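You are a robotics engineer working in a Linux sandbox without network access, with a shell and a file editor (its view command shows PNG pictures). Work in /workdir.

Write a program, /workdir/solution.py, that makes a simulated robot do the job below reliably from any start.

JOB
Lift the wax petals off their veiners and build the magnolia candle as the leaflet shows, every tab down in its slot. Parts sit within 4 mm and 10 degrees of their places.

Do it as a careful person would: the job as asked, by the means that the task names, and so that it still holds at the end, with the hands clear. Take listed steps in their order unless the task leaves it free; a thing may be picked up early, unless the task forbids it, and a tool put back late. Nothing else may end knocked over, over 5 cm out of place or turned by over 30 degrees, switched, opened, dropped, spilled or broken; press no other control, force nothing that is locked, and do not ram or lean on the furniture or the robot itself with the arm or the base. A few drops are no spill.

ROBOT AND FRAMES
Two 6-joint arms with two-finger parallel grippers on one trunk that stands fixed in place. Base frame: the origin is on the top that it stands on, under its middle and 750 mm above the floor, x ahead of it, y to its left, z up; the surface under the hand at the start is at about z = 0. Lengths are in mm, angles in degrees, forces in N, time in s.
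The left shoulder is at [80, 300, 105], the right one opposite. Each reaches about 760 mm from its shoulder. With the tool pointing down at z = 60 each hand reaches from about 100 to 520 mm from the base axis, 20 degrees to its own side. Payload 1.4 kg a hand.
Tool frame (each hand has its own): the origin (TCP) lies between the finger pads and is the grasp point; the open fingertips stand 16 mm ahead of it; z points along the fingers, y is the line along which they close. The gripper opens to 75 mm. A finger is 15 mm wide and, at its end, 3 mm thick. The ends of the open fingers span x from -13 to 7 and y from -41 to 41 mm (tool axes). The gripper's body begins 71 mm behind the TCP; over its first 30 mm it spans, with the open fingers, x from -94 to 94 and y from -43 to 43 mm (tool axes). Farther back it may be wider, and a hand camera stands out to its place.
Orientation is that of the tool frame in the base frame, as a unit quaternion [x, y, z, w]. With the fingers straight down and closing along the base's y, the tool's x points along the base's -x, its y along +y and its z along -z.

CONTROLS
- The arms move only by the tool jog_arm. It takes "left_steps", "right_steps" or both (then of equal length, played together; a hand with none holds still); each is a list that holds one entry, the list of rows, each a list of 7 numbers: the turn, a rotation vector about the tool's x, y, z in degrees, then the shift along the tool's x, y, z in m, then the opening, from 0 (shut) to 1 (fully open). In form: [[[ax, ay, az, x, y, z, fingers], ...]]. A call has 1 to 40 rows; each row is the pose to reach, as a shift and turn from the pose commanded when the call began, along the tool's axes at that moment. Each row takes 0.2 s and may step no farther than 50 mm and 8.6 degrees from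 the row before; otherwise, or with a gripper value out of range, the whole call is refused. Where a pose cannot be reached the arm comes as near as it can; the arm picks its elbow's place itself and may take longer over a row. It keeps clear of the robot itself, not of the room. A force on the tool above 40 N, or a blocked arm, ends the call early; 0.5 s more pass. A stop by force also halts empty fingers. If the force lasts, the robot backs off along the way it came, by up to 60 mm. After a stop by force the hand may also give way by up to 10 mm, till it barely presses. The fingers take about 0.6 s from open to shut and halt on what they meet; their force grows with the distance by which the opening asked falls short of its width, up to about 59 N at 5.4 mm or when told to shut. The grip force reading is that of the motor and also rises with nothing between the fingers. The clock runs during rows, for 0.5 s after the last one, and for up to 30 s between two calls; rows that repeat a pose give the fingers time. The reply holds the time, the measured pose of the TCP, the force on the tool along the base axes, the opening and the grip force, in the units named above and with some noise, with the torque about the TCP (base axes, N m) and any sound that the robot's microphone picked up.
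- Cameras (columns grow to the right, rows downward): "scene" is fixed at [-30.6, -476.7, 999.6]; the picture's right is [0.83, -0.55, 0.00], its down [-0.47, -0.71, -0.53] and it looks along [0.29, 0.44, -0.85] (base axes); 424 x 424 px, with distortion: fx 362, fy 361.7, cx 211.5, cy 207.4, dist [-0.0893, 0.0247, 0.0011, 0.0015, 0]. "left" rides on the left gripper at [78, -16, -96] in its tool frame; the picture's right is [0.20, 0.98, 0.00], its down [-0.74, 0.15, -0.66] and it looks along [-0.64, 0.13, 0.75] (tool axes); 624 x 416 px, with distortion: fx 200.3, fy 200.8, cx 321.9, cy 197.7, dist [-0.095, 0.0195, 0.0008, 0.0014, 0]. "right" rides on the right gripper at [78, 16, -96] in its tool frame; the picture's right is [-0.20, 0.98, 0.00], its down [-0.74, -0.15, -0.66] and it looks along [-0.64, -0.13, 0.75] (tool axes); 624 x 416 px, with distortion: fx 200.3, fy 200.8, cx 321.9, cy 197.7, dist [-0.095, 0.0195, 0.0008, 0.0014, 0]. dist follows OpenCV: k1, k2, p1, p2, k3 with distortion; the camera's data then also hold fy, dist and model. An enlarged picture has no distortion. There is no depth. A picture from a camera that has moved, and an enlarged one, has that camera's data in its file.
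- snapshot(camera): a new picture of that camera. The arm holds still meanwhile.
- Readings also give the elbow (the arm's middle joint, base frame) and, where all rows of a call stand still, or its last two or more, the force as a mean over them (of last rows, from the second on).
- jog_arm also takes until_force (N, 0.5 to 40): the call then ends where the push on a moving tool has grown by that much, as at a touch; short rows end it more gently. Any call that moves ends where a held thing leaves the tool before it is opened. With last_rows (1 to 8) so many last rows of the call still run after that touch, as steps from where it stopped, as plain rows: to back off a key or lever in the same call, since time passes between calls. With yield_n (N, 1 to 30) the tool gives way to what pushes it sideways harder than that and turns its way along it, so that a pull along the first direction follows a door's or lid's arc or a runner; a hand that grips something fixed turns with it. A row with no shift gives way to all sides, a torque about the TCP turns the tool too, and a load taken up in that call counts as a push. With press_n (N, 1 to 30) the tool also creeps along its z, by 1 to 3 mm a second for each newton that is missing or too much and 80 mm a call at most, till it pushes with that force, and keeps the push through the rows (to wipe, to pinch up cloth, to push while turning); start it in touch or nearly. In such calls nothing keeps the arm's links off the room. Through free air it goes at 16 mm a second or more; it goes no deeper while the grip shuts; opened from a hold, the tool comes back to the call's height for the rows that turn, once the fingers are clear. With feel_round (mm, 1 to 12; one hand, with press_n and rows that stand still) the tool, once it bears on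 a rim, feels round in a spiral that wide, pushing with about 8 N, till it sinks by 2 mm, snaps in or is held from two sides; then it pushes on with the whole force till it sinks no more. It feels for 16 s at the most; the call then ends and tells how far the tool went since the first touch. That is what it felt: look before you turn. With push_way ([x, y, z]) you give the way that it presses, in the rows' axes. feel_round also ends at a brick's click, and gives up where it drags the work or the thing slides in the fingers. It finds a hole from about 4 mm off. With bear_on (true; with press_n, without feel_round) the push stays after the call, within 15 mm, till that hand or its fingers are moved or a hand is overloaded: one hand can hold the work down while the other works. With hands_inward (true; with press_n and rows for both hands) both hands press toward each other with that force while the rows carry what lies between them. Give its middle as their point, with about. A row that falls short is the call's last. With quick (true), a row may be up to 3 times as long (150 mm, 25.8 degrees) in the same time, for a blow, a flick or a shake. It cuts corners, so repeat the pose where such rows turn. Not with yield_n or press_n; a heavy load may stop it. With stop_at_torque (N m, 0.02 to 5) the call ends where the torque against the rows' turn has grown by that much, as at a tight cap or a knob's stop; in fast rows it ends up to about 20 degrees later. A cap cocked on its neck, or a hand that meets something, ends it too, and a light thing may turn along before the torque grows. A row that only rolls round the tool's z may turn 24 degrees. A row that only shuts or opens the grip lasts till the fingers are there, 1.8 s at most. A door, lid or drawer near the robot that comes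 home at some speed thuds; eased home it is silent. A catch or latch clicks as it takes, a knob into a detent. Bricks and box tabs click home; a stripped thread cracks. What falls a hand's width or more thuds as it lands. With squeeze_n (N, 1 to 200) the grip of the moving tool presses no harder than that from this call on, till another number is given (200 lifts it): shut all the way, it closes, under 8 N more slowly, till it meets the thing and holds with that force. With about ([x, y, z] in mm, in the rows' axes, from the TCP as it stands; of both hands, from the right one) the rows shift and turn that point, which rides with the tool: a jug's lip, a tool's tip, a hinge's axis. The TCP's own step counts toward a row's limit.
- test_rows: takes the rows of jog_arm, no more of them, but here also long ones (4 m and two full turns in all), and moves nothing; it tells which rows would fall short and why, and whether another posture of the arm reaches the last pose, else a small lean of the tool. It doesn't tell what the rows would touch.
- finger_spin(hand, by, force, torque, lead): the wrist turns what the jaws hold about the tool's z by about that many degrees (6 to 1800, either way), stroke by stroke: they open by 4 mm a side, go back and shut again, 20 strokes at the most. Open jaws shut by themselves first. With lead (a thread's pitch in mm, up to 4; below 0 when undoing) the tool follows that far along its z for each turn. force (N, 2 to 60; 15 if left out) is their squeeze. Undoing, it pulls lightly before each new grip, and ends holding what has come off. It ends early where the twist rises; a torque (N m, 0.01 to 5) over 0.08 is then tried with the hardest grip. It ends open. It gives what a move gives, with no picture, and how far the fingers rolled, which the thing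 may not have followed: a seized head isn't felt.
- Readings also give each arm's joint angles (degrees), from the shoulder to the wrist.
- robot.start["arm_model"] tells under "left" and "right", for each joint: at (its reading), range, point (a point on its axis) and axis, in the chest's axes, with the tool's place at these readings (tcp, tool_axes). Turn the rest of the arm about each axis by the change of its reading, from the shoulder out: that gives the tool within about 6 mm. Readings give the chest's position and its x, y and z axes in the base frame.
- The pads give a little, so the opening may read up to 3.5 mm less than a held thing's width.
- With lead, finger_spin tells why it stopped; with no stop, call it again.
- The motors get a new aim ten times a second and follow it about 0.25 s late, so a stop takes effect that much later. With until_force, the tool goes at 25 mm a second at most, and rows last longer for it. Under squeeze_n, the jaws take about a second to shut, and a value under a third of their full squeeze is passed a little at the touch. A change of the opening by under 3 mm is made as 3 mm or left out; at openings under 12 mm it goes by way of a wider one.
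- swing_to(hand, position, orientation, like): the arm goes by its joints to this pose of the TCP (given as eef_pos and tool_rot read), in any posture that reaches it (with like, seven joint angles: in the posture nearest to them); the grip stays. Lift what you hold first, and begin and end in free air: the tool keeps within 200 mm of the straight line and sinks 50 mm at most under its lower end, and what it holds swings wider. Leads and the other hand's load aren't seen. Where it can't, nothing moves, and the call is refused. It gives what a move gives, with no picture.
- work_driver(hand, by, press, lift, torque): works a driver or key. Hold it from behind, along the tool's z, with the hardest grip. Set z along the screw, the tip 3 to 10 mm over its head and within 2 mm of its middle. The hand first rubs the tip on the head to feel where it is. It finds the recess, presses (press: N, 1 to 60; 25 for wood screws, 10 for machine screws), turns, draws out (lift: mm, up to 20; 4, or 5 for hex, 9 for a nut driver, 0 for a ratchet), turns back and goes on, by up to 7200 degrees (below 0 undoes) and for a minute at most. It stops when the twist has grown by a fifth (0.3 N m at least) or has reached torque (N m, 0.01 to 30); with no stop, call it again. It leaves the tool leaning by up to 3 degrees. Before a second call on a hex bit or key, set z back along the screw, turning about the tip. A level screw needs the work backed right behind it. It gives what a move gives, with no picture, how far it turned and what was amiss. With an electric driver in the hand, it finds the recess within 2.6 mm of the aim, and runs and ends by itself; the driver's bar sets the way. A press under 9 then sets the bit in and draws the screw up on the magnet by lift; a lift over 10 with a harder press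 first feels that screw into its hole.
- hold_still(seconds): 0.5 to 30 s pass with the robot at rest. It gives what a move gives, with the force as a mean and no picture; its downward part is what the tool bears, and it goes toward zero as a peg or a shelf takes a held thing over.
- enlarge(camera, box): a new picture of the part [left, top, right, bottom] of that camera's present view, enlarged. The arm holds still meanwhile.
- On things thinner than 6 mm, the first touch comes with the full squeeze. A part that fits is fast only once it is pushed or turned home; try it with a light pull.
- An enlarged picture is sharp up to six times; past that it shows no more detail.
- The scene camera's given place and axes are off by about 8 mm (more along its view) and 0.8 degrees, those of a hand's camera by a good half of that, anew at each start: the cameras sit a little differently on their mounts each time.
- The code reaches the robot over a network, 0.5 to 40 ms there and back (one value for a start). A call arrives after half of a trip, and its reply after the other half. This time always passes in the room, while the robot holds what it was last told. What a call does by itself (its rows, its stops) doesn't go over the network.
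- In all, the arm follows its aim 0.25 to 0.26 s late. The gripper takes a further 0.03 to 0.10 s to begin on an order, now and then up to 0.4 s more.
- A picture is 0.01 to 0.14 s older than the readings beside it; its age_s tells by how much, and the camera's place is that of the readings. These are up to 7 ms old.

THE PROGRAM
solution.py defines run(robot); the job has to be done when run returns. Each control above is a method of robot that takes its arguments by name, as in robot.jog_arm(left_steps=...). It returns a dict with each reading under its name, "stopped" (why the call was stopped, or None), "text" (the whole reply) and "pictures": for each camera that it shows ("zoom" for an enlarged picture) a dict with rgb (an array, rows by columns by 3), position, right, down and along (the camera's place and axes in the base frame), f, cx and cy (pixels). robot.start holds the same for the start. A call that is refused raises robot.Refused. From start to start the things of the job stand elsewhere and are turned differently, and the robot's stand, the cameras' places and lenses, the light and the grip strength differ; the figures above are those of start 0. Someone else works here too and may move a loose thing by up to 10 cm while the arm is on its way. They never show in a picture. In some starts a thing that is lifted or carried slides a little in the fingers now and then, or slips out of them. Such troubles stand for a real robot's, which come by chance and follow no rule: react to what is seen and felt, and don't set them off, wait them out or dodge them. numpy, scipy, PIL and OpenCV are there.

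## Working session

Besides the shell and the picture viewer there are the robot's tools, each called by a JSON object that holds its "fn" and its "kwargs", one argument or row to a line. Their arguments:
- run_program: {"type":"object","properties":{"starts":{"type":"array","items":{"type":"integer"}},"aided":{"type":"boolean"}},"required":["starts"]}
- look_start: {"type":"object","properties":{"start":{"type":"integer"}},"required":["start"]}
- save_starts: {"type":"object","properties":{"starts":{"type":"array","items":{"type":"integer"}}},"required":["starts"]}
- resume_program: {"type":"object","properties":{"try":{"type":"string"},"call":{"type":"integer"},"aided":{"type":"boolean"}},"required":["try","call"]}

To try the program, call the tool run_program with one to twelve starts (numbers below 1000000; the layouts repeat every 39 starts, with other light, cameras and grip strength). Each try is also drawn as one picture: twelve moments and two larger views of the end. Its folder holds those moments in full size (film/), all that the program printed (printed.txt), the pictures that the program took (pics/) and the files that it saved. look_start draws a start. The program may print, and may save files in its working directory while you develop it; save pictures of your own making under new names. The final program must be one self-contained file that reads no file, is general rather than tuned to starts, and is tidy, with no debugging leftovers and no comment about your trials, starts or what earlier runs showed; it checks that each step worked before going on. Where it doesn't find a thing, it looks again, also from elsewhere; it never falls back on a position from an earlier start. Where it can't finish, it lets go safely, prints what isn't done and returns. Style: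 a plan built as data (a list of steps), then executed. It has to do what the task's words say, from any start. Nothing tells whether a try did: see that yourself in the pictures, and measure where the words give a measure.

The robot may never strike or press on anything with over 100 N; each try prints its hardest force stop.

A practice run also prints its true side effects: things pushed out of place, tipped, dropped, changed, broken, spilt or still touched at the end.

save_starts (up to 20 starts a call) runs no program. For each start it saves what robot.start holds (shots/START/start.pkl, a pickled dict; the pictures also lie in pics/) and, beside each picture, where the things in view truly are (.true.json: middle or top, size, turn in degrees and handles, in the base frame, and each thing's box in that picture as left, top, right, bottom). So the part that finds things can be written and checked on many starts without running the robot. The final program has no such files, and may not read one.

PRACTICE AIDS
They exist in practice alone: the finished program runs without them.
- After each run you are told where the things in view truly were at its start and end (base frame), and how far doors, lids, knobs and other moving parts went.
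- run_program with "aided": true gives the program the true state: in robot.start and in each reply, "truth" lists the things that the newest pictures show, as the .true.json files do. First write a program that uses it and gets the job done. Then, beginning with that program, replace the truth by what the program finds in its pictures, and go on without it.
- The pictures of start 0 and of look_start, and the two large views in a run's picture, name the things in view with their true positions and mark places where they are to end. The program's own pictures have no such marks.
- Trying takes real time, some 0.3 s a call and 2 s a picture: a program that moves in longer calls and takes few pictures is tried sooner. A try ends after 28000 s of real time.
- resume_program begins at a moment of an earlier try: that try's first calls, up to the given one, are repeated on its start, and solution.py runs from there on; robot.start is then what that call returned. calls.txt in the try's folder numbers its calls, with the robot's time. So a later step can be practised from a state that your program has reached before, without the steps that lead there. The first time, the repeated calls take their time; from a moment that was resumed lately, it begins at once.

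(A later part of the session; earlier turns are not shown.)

View /workdir/runs/044_start26/film.png

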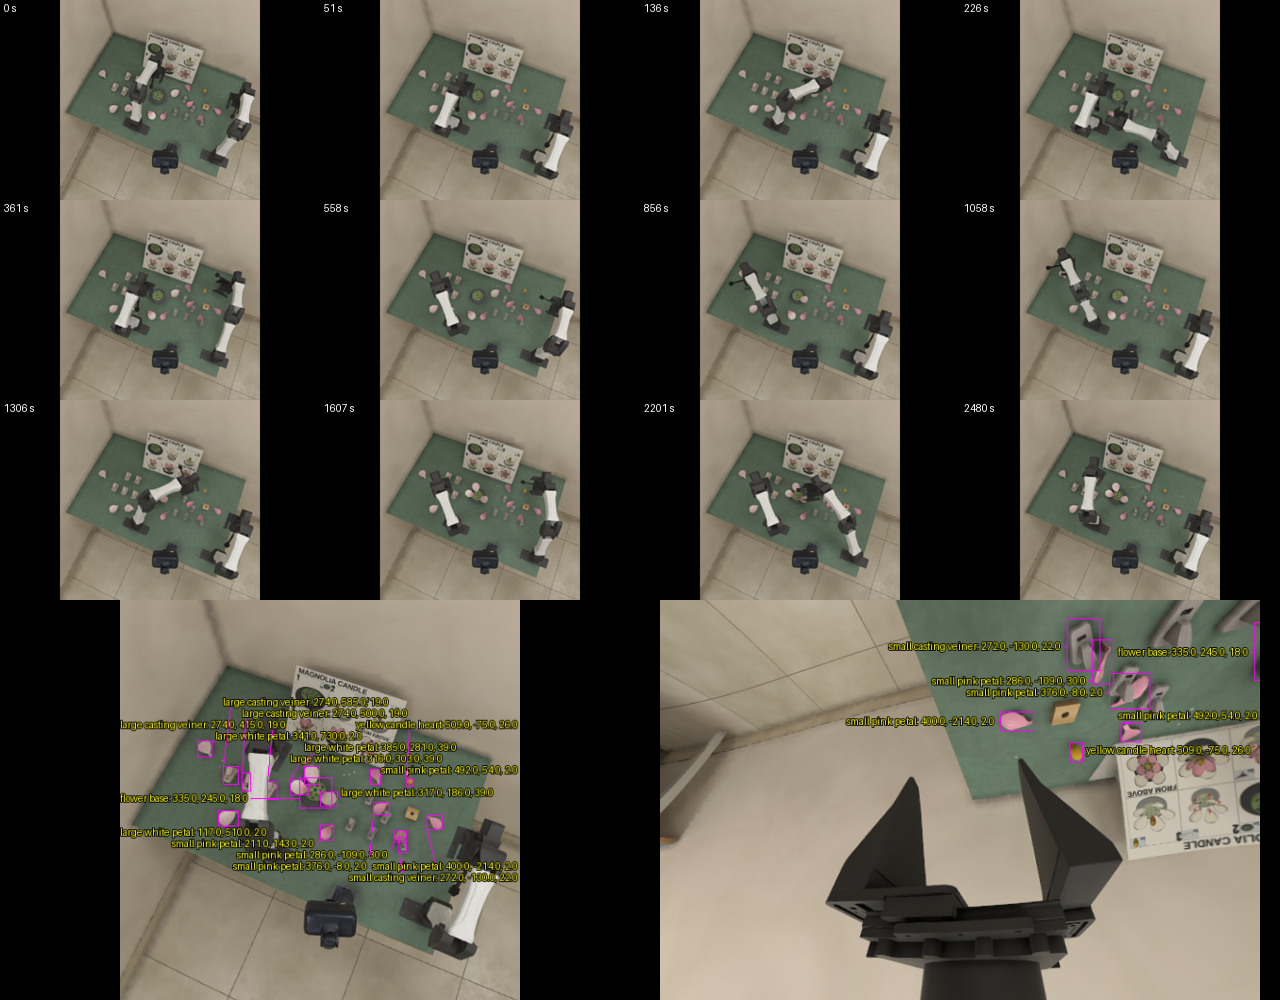

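```bash
cd /workdir; wc -l parts/*; cat parts/f_finding.py
```

```text
   104 parts/a_geometry.py
   218 parts/b_arm.py
   186 parts/c_room.py
   170 parts/d_shapes.py
   157 parts/e_vision.py
   228 parts/f_finding.py
   312 parts/g_planning.py
   274 parts/h_workshop.py
   564 parts/i_building.py
  2213 total


# ---------------------------------------------------------------- finding things

TABLE_COLOUR = np.array([0.85, 1, 0.85], np.float32)
BASE_BODY = [(BASE, np.eye(4))]
BASE_MIDDLE = np.array([0, 0, 30.0])


def white_balance(picture):
    """Gains that give the green table its usual colour in this camera."""
    colours = picture.rgb.reshape(-1, 3) + np.float32(1)
    ratios = colours / colours[:, 1:2]
    green = (ratios[:, 0] < 0.94) & (ratios[:, 2] < 0.96) & (colours[:, 1] > 50)
    return TABLE_COLOUR / np.median(ratios[green], 0) if green.mean() > 0.03 else picture.arm.balance


def chroma(picture, blur=0.7):
    """Log ratios of red and blue to green, zero on the table, and the brightness of green."""
    colours = cv2.GaussianBlur(picture.rgb * picture.arm.balance, (0, 0), blur)
    red, green, blue = np.moveaxis(np.log(colours / TABLE_COLOUR + 2), -1, 0)
    return red - green, blue - green, colours[..., 1]


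def pixels_per_mm(picture, point):
    return picture.focal[0] / max(apply(inv(picture.camera), point)[2], 20)


def wide_view(arm):
    picture = Picture(arm, arm.robot.snapshot(camera=arm.name)["pictures"][arm.name])
    arm.balance = white_balance(picture)
    return picture


def close_view(arm, points, border):
    """An enlarged picture of these points and of border mm round them."""
    lens, points = Picture(arm, arm.lens), np.reshape(points, (-1, 3))
    uv = np.clip(lens.project(points), 0, lens.size)
    half = np.ptp(uv, axis=0) / 2 + border * pixels_per_mm(lens, points.mean(0))
    half = np.clip((half / lens.size).max(), 0.085, 0.5) * lens.size
    corner = np.clip((uv.min(0) + uv.max(0)) / 2 - half, 0, lens.size - 2 * half)
    reply = arm.robot.enlarge(camera=arm.name, box=[int(v) for v in np.r_[corner, corner + 2 * half]])
    return Picture(arm, reply["pictures"]["zoom"])


def bare_table(picture):
    """Pixels that surely show the table; crumbs of wax on it don't count."""
    red, blue, green = chroma(picture, 1.2)
    bare = cv2.medianBlur(np.uint8((np.hypot(red, blue) < 0.1) & (green > 25) & (cover_of(picture) > 1000)), 5)
    crumb, doubt = (cv2.getStructuringElement(cv2.MORPH_ELLIPSE, (2 * round(mm * picture.focal[0]) + 1,) * 2)
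                    for mm in (3.5 / picture.camera[2, 3], 0.007))
    return cv2.erode(cv2.morphologyEx(bare, cv2.MORPH_CLOSE, crumb), doubt)


def match(picture, image, poses, probes, reach, step):
    """Slides each pose over the table to where its probes, (pixels, weights), score best in the image."""
    steps = np.arange(-reach, reach + 0.1, step)
    shifts, middle = grid(steps, steps, [0]), poses[:, :3, 3].mean(0)
    slide = (picture.project(middle + shifts) - picture.project(middle))[:, None]
    image = cv2.GaussianBlur(image.astype(np.float32), (0, 0), 0.6 * step * pixels_per_mm(picture, middle))
    scores = np.array([sample(image, uv + slide) @ weights for uv, weights in probes])
    return pose(at=shifts[scores.argmax(1)]) @ poses, scores.max(1)


def lime_spots(picture):
    """Places on the table where a patch of the base's colour and size shows, the likeliest first."""
    red, blue, green = chroma(picture)
    lime = cv2.morphologyEx(np.uint8((blue < -0.13) & (red < 0.12) & (green > 35)), cv2.MORPH_CLOSE, np.ones((5, 5)))
    spots = []
    for contour in cv2.findContours(lime, cv2.RETR_EXTERNAL, cv2.CHAIN_APPROX_NONE)[0]:
        if len(contour) > 30:
            rim = picture.at_height(cv2.convexHull(contour), 25)
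            (x, y), radius = cv2.minEnclosingCircle(np.float32(rim[:, :2]))
            area = cv2.contourArea(np.float32(rim[:, :2]))
            if 30 < radius < 62 and area > 1800 and 100 < x < 650 and abs(y) < 550:
                spots.append((abs(radius - 43) / 10 - area / (np.pi * radius ** 2) * 3, x, y))
    return [np.array([x, y, BASE_MIDDLE[2]]) for _, x, y in sorted(spots)]


def find_base(picture, spot):
    """The base's pose, as an arm that may not be calibrated yet sees it near the given spot."""
    ring = lambda radius, height, first: rot("z", np.arange(first, 360, 72))[:, :, 0] * radius + height * UP
    dark = np.concatenate([ring(32, 27, 36), ring(18, 35, 0), ring(0, 35, 0), ring(52, 14, 0), ring(52, 14, 36)])
    bright = np.concatenate([ring(32, 28, 0), ring(32, 28, 14), ring(32, 28, 58), ring(20, 36, 36), ring(11, 36, 0)])
    lime = (picture.rgb * picture.arm.balance) @ np.float32([0, 1, -1])
    lime = np.clip(lime / np.percentile(lime, 98), 0.3, 0.8)
    yaw, nearer = grid(np.arange(-36, 36, 6), np.arange(-0.12, 0.13, 0.06)).T
    poses = pose(rot("z", yaw), spot - BASE_MIDDLE + nearer[:, None] * (picture.camera[:3, 3] - spot))
    weights = np.r_[-np.ones(len(dark)), np.ones(len(bright))]
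    probes = [(uv, weights) for uv in picture.project(apply(poses, np.r_[dark, bright]))]
    poses, scores = match(picture, lime, poses, probes, 40, 2.5)
    cover = cover_of(picture)
    fits = [track(picture, BASE_BODY, guess(poses[k], 5, 15, BASE_MIDDLE), cover, (3, 2.5, 2, 1.5, 1, 0.6, 0.6))
            for k in np.argsort(-scores)[:3]]
    return max(fits, key=lambda fit: fit.score)


def find_fingers(picture):
    """Where the fingers really are in a picture of them."""
    body, cover = [(finger_mesh(picture.width, FINGER[:7]), np.eye(4))], picture.depths([])
    return track(picture, body, guess(picture.arm.tool(picture.q), 0.5, 3), cover, (5, 4, 3, 2, 1.2, 0.6, 0.6))


class Sighting:
    """A fit of the base or of the fingers, kept as the camera saw it."""

    def __init__(self, picture, fit, of_base):
        self.picture, self.seen, self.of_base = picture, inv(picture.camera) @ fit.pose, of_base
        cov = fit.loosened(0.25, 0.8).cov if of_base else fit.loosened(0.5, 0.1).cov
        self.whitening = np.linalg.cholesky(np.linalg.inv(cov)).T

    def error(self, base):
        picture = self.picture
        error = inv(picture.camera @ self.seen) @ (base if self.of_base else picture.arm.tool(picture.q))
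        fifths = np.round(heading(error) / 72)
        error = self.whitening @ to_twist(error @ pose(rot("z", -72 * fifths)))
        return error / (1 + error @ error / 40) ** 0.25


def calibrate(arms, sightings, base):
    """Fits the joints' offsets and the cameras' mounts to the sightings; returns the base's pose."""
    sizes = np.tile(np.r_[np.full(6, 2.0), np.radians([0.5] * 3), 3, 3, 8], len(arms))

    def placed(x):
        for arm, values in zip(arms, (x[3:] * sizes).reshape(-1, 12)):
            arm.offsets, arm.mount_error = values[:6], values[6:]
        return pose(rot("z", x[2]), [x[0], x[1], 0])

    def residuals(x):
        T = placed(x)
        return np.concatenate([x[3:]] + [sighting.error(T) for sighting in sightings])

    present = np.concatenate([np.r_[arm.offsets, arm.mount_error] for arm in arms]) / sizes
    return placed(least_squares(residuals, np.r_[base[:2, 3], heading(base), present], ftol=1e-4, max_nfev=25).x)


def colour_masks(picture):
    """Pixels of each kind's colour. A white petal may blush at its root and fade to cream at its tip."""
    red, blue, green = chroma(picture)
    lit = green > 55
    pink = lit & (red > 0.41) & (blue > 0.17)
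    return {WHITE: (green > 85) & (red + blue > 0.36) & (blue > 0.07) & ~pink, PINK: pink,
            HEART: lit & (red > 0.22) & (blue < -0.42)}


def likeness(picture, kind):
    """How well each pixel suits the kind, from 0 to 1."""
    red, blue, green = chroma(picture)
    if kind is HEART:
        return np.clip((red - blue - 0.55) / 0.3, 0, 1)
    if kind is PINK:
        return np.clip((red + blue - 0.3) / 0.3, 0, 1)
    pale = np.clip((red - 0.05) / 0.1, 0, 1) * np.clip((blue + 0.08) / 0.06, 0, 1) * np.clip((green - 65) / 30, 0, 1)
    rosy, bright = (red + blue - 0.33) / 0.04, (green / np.median(green) - 1.55) / 0.35
    return pale * (0.6 + 0.4 * np.clip(np.maximum(rosy, bright), 0, 1))


def colour_spots(picture):
    """(kind, place on the table) of every patch that may be a part."""
    spots = []
    for kind, mask in colour_masks(picture).items():
        room = cv2.distanceTransform(cv2.morphologyEx(np.uint8(mask), cv2.MORPH_CLOSE, np.ones((3, 3))), cv2.DIST_L2, 3)
        for _ in range(25):
            _, radius, _, uv = cv2.minMaxLoc(room)
            if radius < 1.9:
                break
            place = picture.at_height(uv, kind.usual_height)[0]
            scale = pixels_per_mm(picture, place)
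            cv2.circle(room, uv, int(max(radius * 1.5, 30 * scale)), 0, -1)
            if 4 < radius / scale < 45 and -60 < place[0] < 720 and abs(place[1]) < 800:
                spots.append((kind, place))
    return spots


def resting(kind, R, middle):
    """Poses with the given orientations that touch the table, their middles over the given place."""
    at = middle - R @ kind.middle
    at[..., 2] = -(kind.mesh.vertices @ R[..., 2, :, None]).min((-1, -2))
    return pose(R, at)


def refit(kind, start, pictures, covers, reaches):
    """Carries an estimate through the pictures in turn, allowing for the arm's error between them."""
    scores = []
    for picture, cover in zip(pictures, covers):
        prior = start.loosened(0.4, 1.2, kind.middle) if scores else start
        start = track(picture, kind.whole, prior, cover, reaches)
        scores.append(start.score)
    return Estimate(start.pose, start.cov, np.mean(scores))


def rough_poses(kind, attitudes, place, picture, floor):
    """Poses near a place in these attitudes, one for every turn, and how well each suits the picture's colours."""
    eye = picture.camera[:3, 3]
    R = np.concatenate([rot("z", np.arange(0, 360, 15 if tilt or kind is not HEART else 360)) @ rot("x", roll)
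                        @ rot("y", tilt) for tilt, roll in attitudes])
    poses, probes = raised(resting(kind, R, place), floor), []
    poses[:, :2, 3] += np.outer((apply(poses, kind.middle)[:, 2] - place[2]) / (eye[2] - place[2]), eye[:2] - place[:2])
    for T in poses:
        points, ways, _ = kind.mesh.outline(apply(inv(T), eye))
        uv, normals, depth = outline_in_picture(picture, inv(picture.camera) @ T, points[::3], ways[::3])
        normals *= 2.2 * picture.focal[0] / depth[:, None]
        probes.append((np.r_[uv - normals, uv + normals], np.repeat([1, -0.8], len(uv)) / (len(uv) + 20)))
    return match(picture, likeness(picture, kind), poses, probes, 27, 3)


def find_part(kind, place, pictures, others, floor):
    """The pose of a part that lies near a place, about floor mm over the table, as the last picture shows it."""
    covers, colour = [cover_of(picture, others) for picture in pictures], likeness(pictures[-1], kind)
    usual, overturned = ([(tilt, 0) for tilt in tilts] for tilts in (kind.rest_tilts[:1], kind.rest_tilts[1:]))
    best = Estimate(np.eye(4), np.eye(6))
    # Attitudes, how far off they may be in degrees and mm, how many to try, and the fit that makes them needless.
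    for attitudes, degrees, mm, tries, enough in ((usual, 1.5, 2.5, 3, 1), (overturned, 4, 3, 3, 1),
                                                  (kind.other_attitudes, 12, 6, 12, 0.8)):
        if best.score > enough:
            break
        poses, scores = rough_poses(kind, attitudes, place, pictures[0], floor)
        to_beat = best.score + 0.02 * (attitudes is not usual)
        for _ in range(tries):
            T = poses[scores.argmax()]
            start = guess(T, [degrees + floor / 3] * 2 + [12], [8, 8, mm + floor / 3], kind.middle)
            fit = refit(kind, start, pictures, covers, (5, 4, 3, 2, 1.2, 0.7, 0.7))
            fit.score *= np.clip(pictures[-1].lookup(colour, apply(fit.pose, kind.inner)).mean() / 0.5, 0, 1)
            best = fit if fit.score > max(best.score, to_beat) else best
            scores[np.trace(poses[:, :3, :3] @ T[:3, :3].T, axis1=1, axis2=2) > 2.75] = -9
            if best.score > 0.8 or scores.max() < 0:
                break
    return best
```

```bash
cd /workdir; cat parts/h_workshop.py
```

```text
# ---------------------------------------------------------------- knowing the workplace

FOLDED = np.array([0, -25, 100, 84, 0, 0.0])
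GOOD_FIT = {WHITE: 0.58, PINK: 0.58, HEART: 0.45}
FINGER_SIGHTINGS = {1: 30, 3: 55, 5: FULL_OPENING}     # the opening to show after so many sightings of the base
BASE_TIERS = ((64, 14), (42, 28), (26, 36))


@dataclass(eq=False)
class Part:
    kind: Kind
    estimate: Estimate          # in the robot's frame while loose, in the flower base's once in a slot
    slot: int = None
    inspected: bool = False

    @property
    def middle(self):
        return apply(self.estimate.pose, self.kind.middle)


class Workplace:
    """What is known of the table, and the ways to learn more. One arm works while the other is folded away."""

    def __init__(self, robot):
        self.arms = [Arm(robot, name) for name in SIDES]
        self.arm, self.room, self.base = self.arms[0], Room(), None
        self.parts, self.sightings, self.overviews, self.blanks = [], [], [], []
        self.searches = self.inspections = 0
        self.parking = {arm: FOLDED for arm in self.arms}
        self.held = self.grip = None        # the part in hand, and its pose in the tool frame

    def loose(self, kind=None):
        return [part for part in self.parts if part.slot is None and kind in (None, part.kind)]

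    def seated(self, kind=None):
        return [part for part in self.parts if part.slot is not None and kind in (None, part.kind)]

    def missing(self, kind):
        return len(SLOTS[kind]) - sum(part.kind is kind for part in self.parts)

    def placed(self, part):
        return part.estimate.pose if part.slot is None else self.base @ part.estimate.pose

    def bodies(self, but=None):
        return [(part.kind.mesh, self.placed(part)) for part in self.parts if part is not but]

    def in_hand(self):
        return [(self.held.kind.mesh, self.arm.tool() @ self.grip.pose)] if self.held else []

    def load(self):
        return apply(self.grip.pose, self.held.kind.mesh.vertices[::3]) if self.held else None

    def obstacles(self, arm, without=(), finished=False):
        """The map for one arm, leaving out some parts, or with the flower as it will be once it is finished."""
        heights = self.room.heights()
        for kind in SLOTS if finished else ():
            for slot in range(len(SLOTS[kind])):
                stamp(heights, kind, self.base @ standing(kind, slot))
        for radius, height in BASE_TIERS if self.base is not None else ():
            tier = disc(self.base[:3, 3], radius)
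            heights[tier] = np.maximum(heights[tier], height)
        for part in self.parts:
            if part not in without:
                stamp(heights, part.kind, self.placed(part))
        other, = (a for a in self.arms if a is not arm)
        elbow, wrist, tool = chain(other.side, self.parking[other])
        for point, radius in ((elbow, 75), (wrist, 75), (tool[:3, 3], 70)):
            heights[disc(point, radius)] = TALL
        return Obstacles(arm, heights)

    def travel(self, q):
        arm = self.arm
        route = self.obstacles(arm).route(q, max(arm.opening, arm.width), self.load()) if margin(q) > 0 else None
        if route is None:
            raise Setback(f"there is no free way for the {arm.name} arm")
        arm.follow(route)

    def reachable(self, arm, tools, opening):
        """Whether there is a free way to the first of these tool poses, and the robot would go on through the rest."""
        q = arm.solve(np.array(tools))
        route = self.obstacles(arm).route(q[0], opening, self.load()) if margin(q).min() > 0 else None
        if route is None or body_room(arm.side, q, opening).min() > 30:
            return route is not None
        self.use(arm)
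        if not self.held and arm.opening != opening:
            arm.set_fingers(opening)
        return arm.can_follow(route + list(q[1:]))

    def park(self):
        """Folds the working arm, as far to its own side as there is room."""
        arm, obstacles = self.arm, self.obstacles(self.arm)
        postures = FOLDED + np.outer([0, 20, 40], [arm.side, 0, 0, 0, 0, 0])
        free = np.minimum.accumulate(obstacles.in_transit(postures, FULL_OPENING)) > 30
        self.parking[arm] = postures[max(free.sum() - 1, 0)]
        if abs(arm.q - self.parking[arm]).max() > 3:
            self.travel(self.parking[arm])

    def use(self, arm):
        if arm is not self.arm:
            self.park()
            self.arm = arm
            arm.synchronise()       # a stop of the other arm changes this one's commanded pose too

    def fold_arms(self):
        for arm in self.arms:
            arm.synchronise()
            wide_view(arm)
            arm.follow(self.obstacles(arm).lifted(arm.q, 70) + [FOLDED])

    def view(self, target, distances, aside=(0, 0), arms=None):
        """Brings a hand's camera over the target, or that far aside of it, as nearly as can be."""
        options = []
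        for arm in [self.arm] if self.held else arms or self.arms:
            q, eyes = self.obstacles(arm).viewpoints(target, distances, FULL_OPENING, self.load())
            cost = angle_between(eyes - target, np.r_[aside, distances[0]]) / 4 + abs(q - arm.q).max(1) / 100
            cost += 1.5 * (arm is not self.arm) + np.maximum(abs(q[:, 0]) - 60, 0) / 20
            options += [(cost[k], arm, q[k]) for k in np.argsort(cost)[:3]]
        for _, arm, q in sorted(options, key=lambda option: option[0]):
            try:
                self.use(arm)
                arm.opening = 0 if self.held else FULL_OPENING
                return self.travel(q)
            except Setback:
                continue
        raise Setback("no camera can be brought over that place")

    def sight_base(self, expected):
        """Looks for the base from here, first where it is expected; says whether it was seen."""
        arm = self.arm
        for spots in (lambda: expected, lambda: lime_spots(wide_view(arm))[:3]):
            for spot in spots():
                picture = close_view(arm, spot, 80)
                fit = find_base(picture, spot)
                if fit.score > 0.58 and angle_between(fit.pose[:3, 2], UP) < 14 and abs(fit.pose[2, 3]) < 50:
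                    self.sightings.append(Sighting(picture, fit, True))
                    self.base = calibrate(self.arms, self.sightings, fit.pose if self.base is None else self.base)
                    return True
        return False

    def locate_base(self):
        for x, y in itertools.product((320, 230, 400), (80, -80, 240, -240)):
            self.view(np.array([x, y, 0.0]), (330, 400), arms=[self.arms[y < 0]])
            if self.sight_base([]):
                return self.arms.sort(key=lambda arm: -arm.side * self.base[1, 3])
        raise Setback("the flower base is nowhere to be seen")

    def calibrate_arm(self, which):
        """Shows the base to one arm's camera from postures as unlike as can be, and the fingers too."""
        arm, middle = self.arms[which], apply(self.base, BASE_MIDDLE)
        self.use(arm)
        q, eyes = self.obstacles(arm).viewpoints(middle, (170, 230, 300, 400), FULL_OPENING)
        usable = (angle_between(eyes - middle, UP) < 50) & (abs(q[:, 0]) < 88)
        q, appeal = q[usable], -norm(eyes - middle)[usable] / 6
        novelty, seen = -norm(q[:, 3:] - [60, 0, 0]), 0
        for attempt in range(14):
            posture = q[(novelty + appeal).argmax()]
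            unlike = norm((q - posture) * [2, 1.5, 1.5, 1.5, 1, 0.4])
            novelty = np.minimum(novelty, unlike) if attempt else unlike
            try:
                self.travel(posture)
            except Setback:
                continue
            if self.sight_base([apply(self.base, BASE_MIDDLE)]):
                seen += 1
                if seen in FINGER_SIGHTINGS:
                    self.sight_fingers(FINGER_SIGHTINGS[seen])
            if seen == 8:
                break
        if seen < 4:
            raise Setback(f"the {arm.name} arm has seen too little of the flower base")
        self.room = Room()
        for picture in self.overviews:
            self.room.carve(picture, bare_table(picture))

    def sight_fingers(self, opening):
        arm = self.arm
        arm.set_fingers(opening)
        picture = close_view(arm, apply(arm.tool(), [0, 0, -5]), 50)
        fit = find_fingers(picture)
        if fit.score > 0.5:
            self.sightings.append(Sighting(picture, fit, False))
            self.base = calibrate(self.arms, self.sightings, self.base)
        self.overviews.append(wide_view(arm))
        arm.opening = FULL_OPENING

    def survey(self, which):
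        """Maps one arm's half of the table, working outward from the base."""
        arm, (x, y) = self.arms[which], self.base[:2, 3]
        self.room.seen[disc((x, y), 72)] = 0
        for row, across in enumerate(a for a in np.arange(-400, 401, 160) * arm.side if (y + a) * arm.side > -50):
            for along in (-140, 120)[::(-1) ** row]:
                self.scan(np.array([x + along, y + across, 0]), arms=[arm])

    def search(self, kind):
        """Looks the table over again, from other places each time, until no part of this kind is missing."""
        self.blanks, self.searches = [], self.searches + 1
        aside = rot("z", 137 * self.searches)[:2, 0] * 70
        targets = list(self.base[:3, 3] + grid([-150, 0, 130], np.arange(-480, 481, 160), [0]))
        while targets and self.missing(kind):
            here = self.arm.tool()[:3, 3]
            self.scan(targets.pop(int(norm(np.array(targets) - here).argmin())), aside)

    def scan(self, target, aside=(0, 0), arms=None):
        """Maps what shows round a target, and looks closely at each patch of colour that isn't accounted for."""
        try:
            self.view(target, (280, 340), aside, arms)
        except Setback:
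            return
        picture = wide_view(self.arm)
        self.room.carve(picture, bare_table(picture))
        eye, spots = picture.camera[:3, 3], colour_spots(picture)
        for kind, place in sorted(spots, key=lambda spot: list(SLOTS).index(spot[0])):
            kinds = [k for k in {kind, WHITE if kind is PINK else kind} if self.missing(k)]
            alike = [(kind.mesh, self.placed(part)) for part in self.parts if part.kind is kind]
            known = picture.lookup(cover_of(picture, alike), place) < 1000
            tried = sum(norm(blank - place) < 25 for blank in self.blanks)
            on_table = (self.room.seen[disc(place, 60)] == 0).mean() > 0.15
            if kinds and on_table and not known and tried < 2 and angle_between(eye - place, UP) < 42:
                if not self.identify(kinds, place):
                    self.blanks.append(place)

    def fits_near(self, kind, place, pictures, others):
        """The best fit of a part on the table there and, close to the flower, of one that has fallen on it."""
        floors = (0, 18, 36) if norm(place[:2] - self.base[:2, 3]) < 100 else (0,)
        return [find_part(kind, place, pictures, others, floor) for floor in floors]

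    def identify(self, kinds, place):
        picture = close_view(self.arm, place, 60)
        self.room.carve(picture, bare_table(picture))
        fits = [Part(kind, fit) for kind in kinds for fit in self.fits_near(kind, place, [picture], self.bodies())]
        part = max(fits, key=lambda part: part.estimate.score)
        apart = all(norm(apply(self.placed(p), p.kind.middle) - part.middle) > 16 for p in self.parts)
        if part.estimate.score > GOOD_FIT[part.kind] and part.middle[2] < 75 and apart:
            self.parts.append(part)
            self.room.seen = np.minimum(self.room.seen, room_under(part.kind, part.estimate.pose))
            return True
        return False

    def measure(self, part, degrees, mm, least):
        """Fits a loose part anew from here, allowing for that much error. Where it was, it may be partly hidden."""
        kind, prior = part.kind, part.estimate.loosened(degrees, mm, part.kind.middle)
        picture = close_view(self.arm, apply(prior.pose, kind.mesh.vertices), 14)
        fit = track(picture, kind.whole, prior, cover_of(picture, self.bodies(part)), search_steps(mm))
        as_expected = norm(apply(fit.pose, kind.middle) - part.middle) < 2 + mm
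        if fit.score < (least if as_expected else GOOD_FIT[kind] - 0.1):
            raise Setback(f"the {kind.name} isn't where it was")
        part.estimate = fit

    def inspect(self, part, twice):
        """Looks down on a loose part, for its pose and the room round it; forgets it if it isn't there."""
        kind, place, others, pictures = part.kind, part.middle, self.bodies(part), []
        for aside in ((0, 0), rot("z", 137 * self.inspections)[:2, 0] * 110):
            self.view(place, (170, 220, 290), aside)
            pictures.insert(0, close_view(self.arm, place, 75))
            self.room.carve(pictures[0], bare_table(pictures[0]))
            covers = [cover_of(picture, others) for picture in pictures]
            fits = [refit(kind, part.estimate.loosened(3, 3, kind.middle), pictures, covers, search_steps(3)),
                    *self.fits_near(kind, place, pictures, others)]
            part.estimate = max(fits, key=lambda fit: fit.score)
            if part.estimate.score < 0.3 or part.estimate.score > GOOD_FIT[kind] + 0.1 and not twice:
                break
        self.inspections += 1
        if part.estimate.score < GOOD_FIT[kind] - 0.08:
            self.parts.remove(part)
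            return self.scan(place)
        self.room.seen = np.minimum(self.room.seen, room_under(kind, part.estimate.pose))
        part.inspected = True


def search_steps(mm):
    """Reaches for tracking something that may be about that far from where it is expected."""
    return (6, 5, 4, 2.5, 1.5, 0.8, 0.6, 0.6) if mm > 2 else (3, 2.5, 1.5, 0.8, 0.6, 0.6)
```

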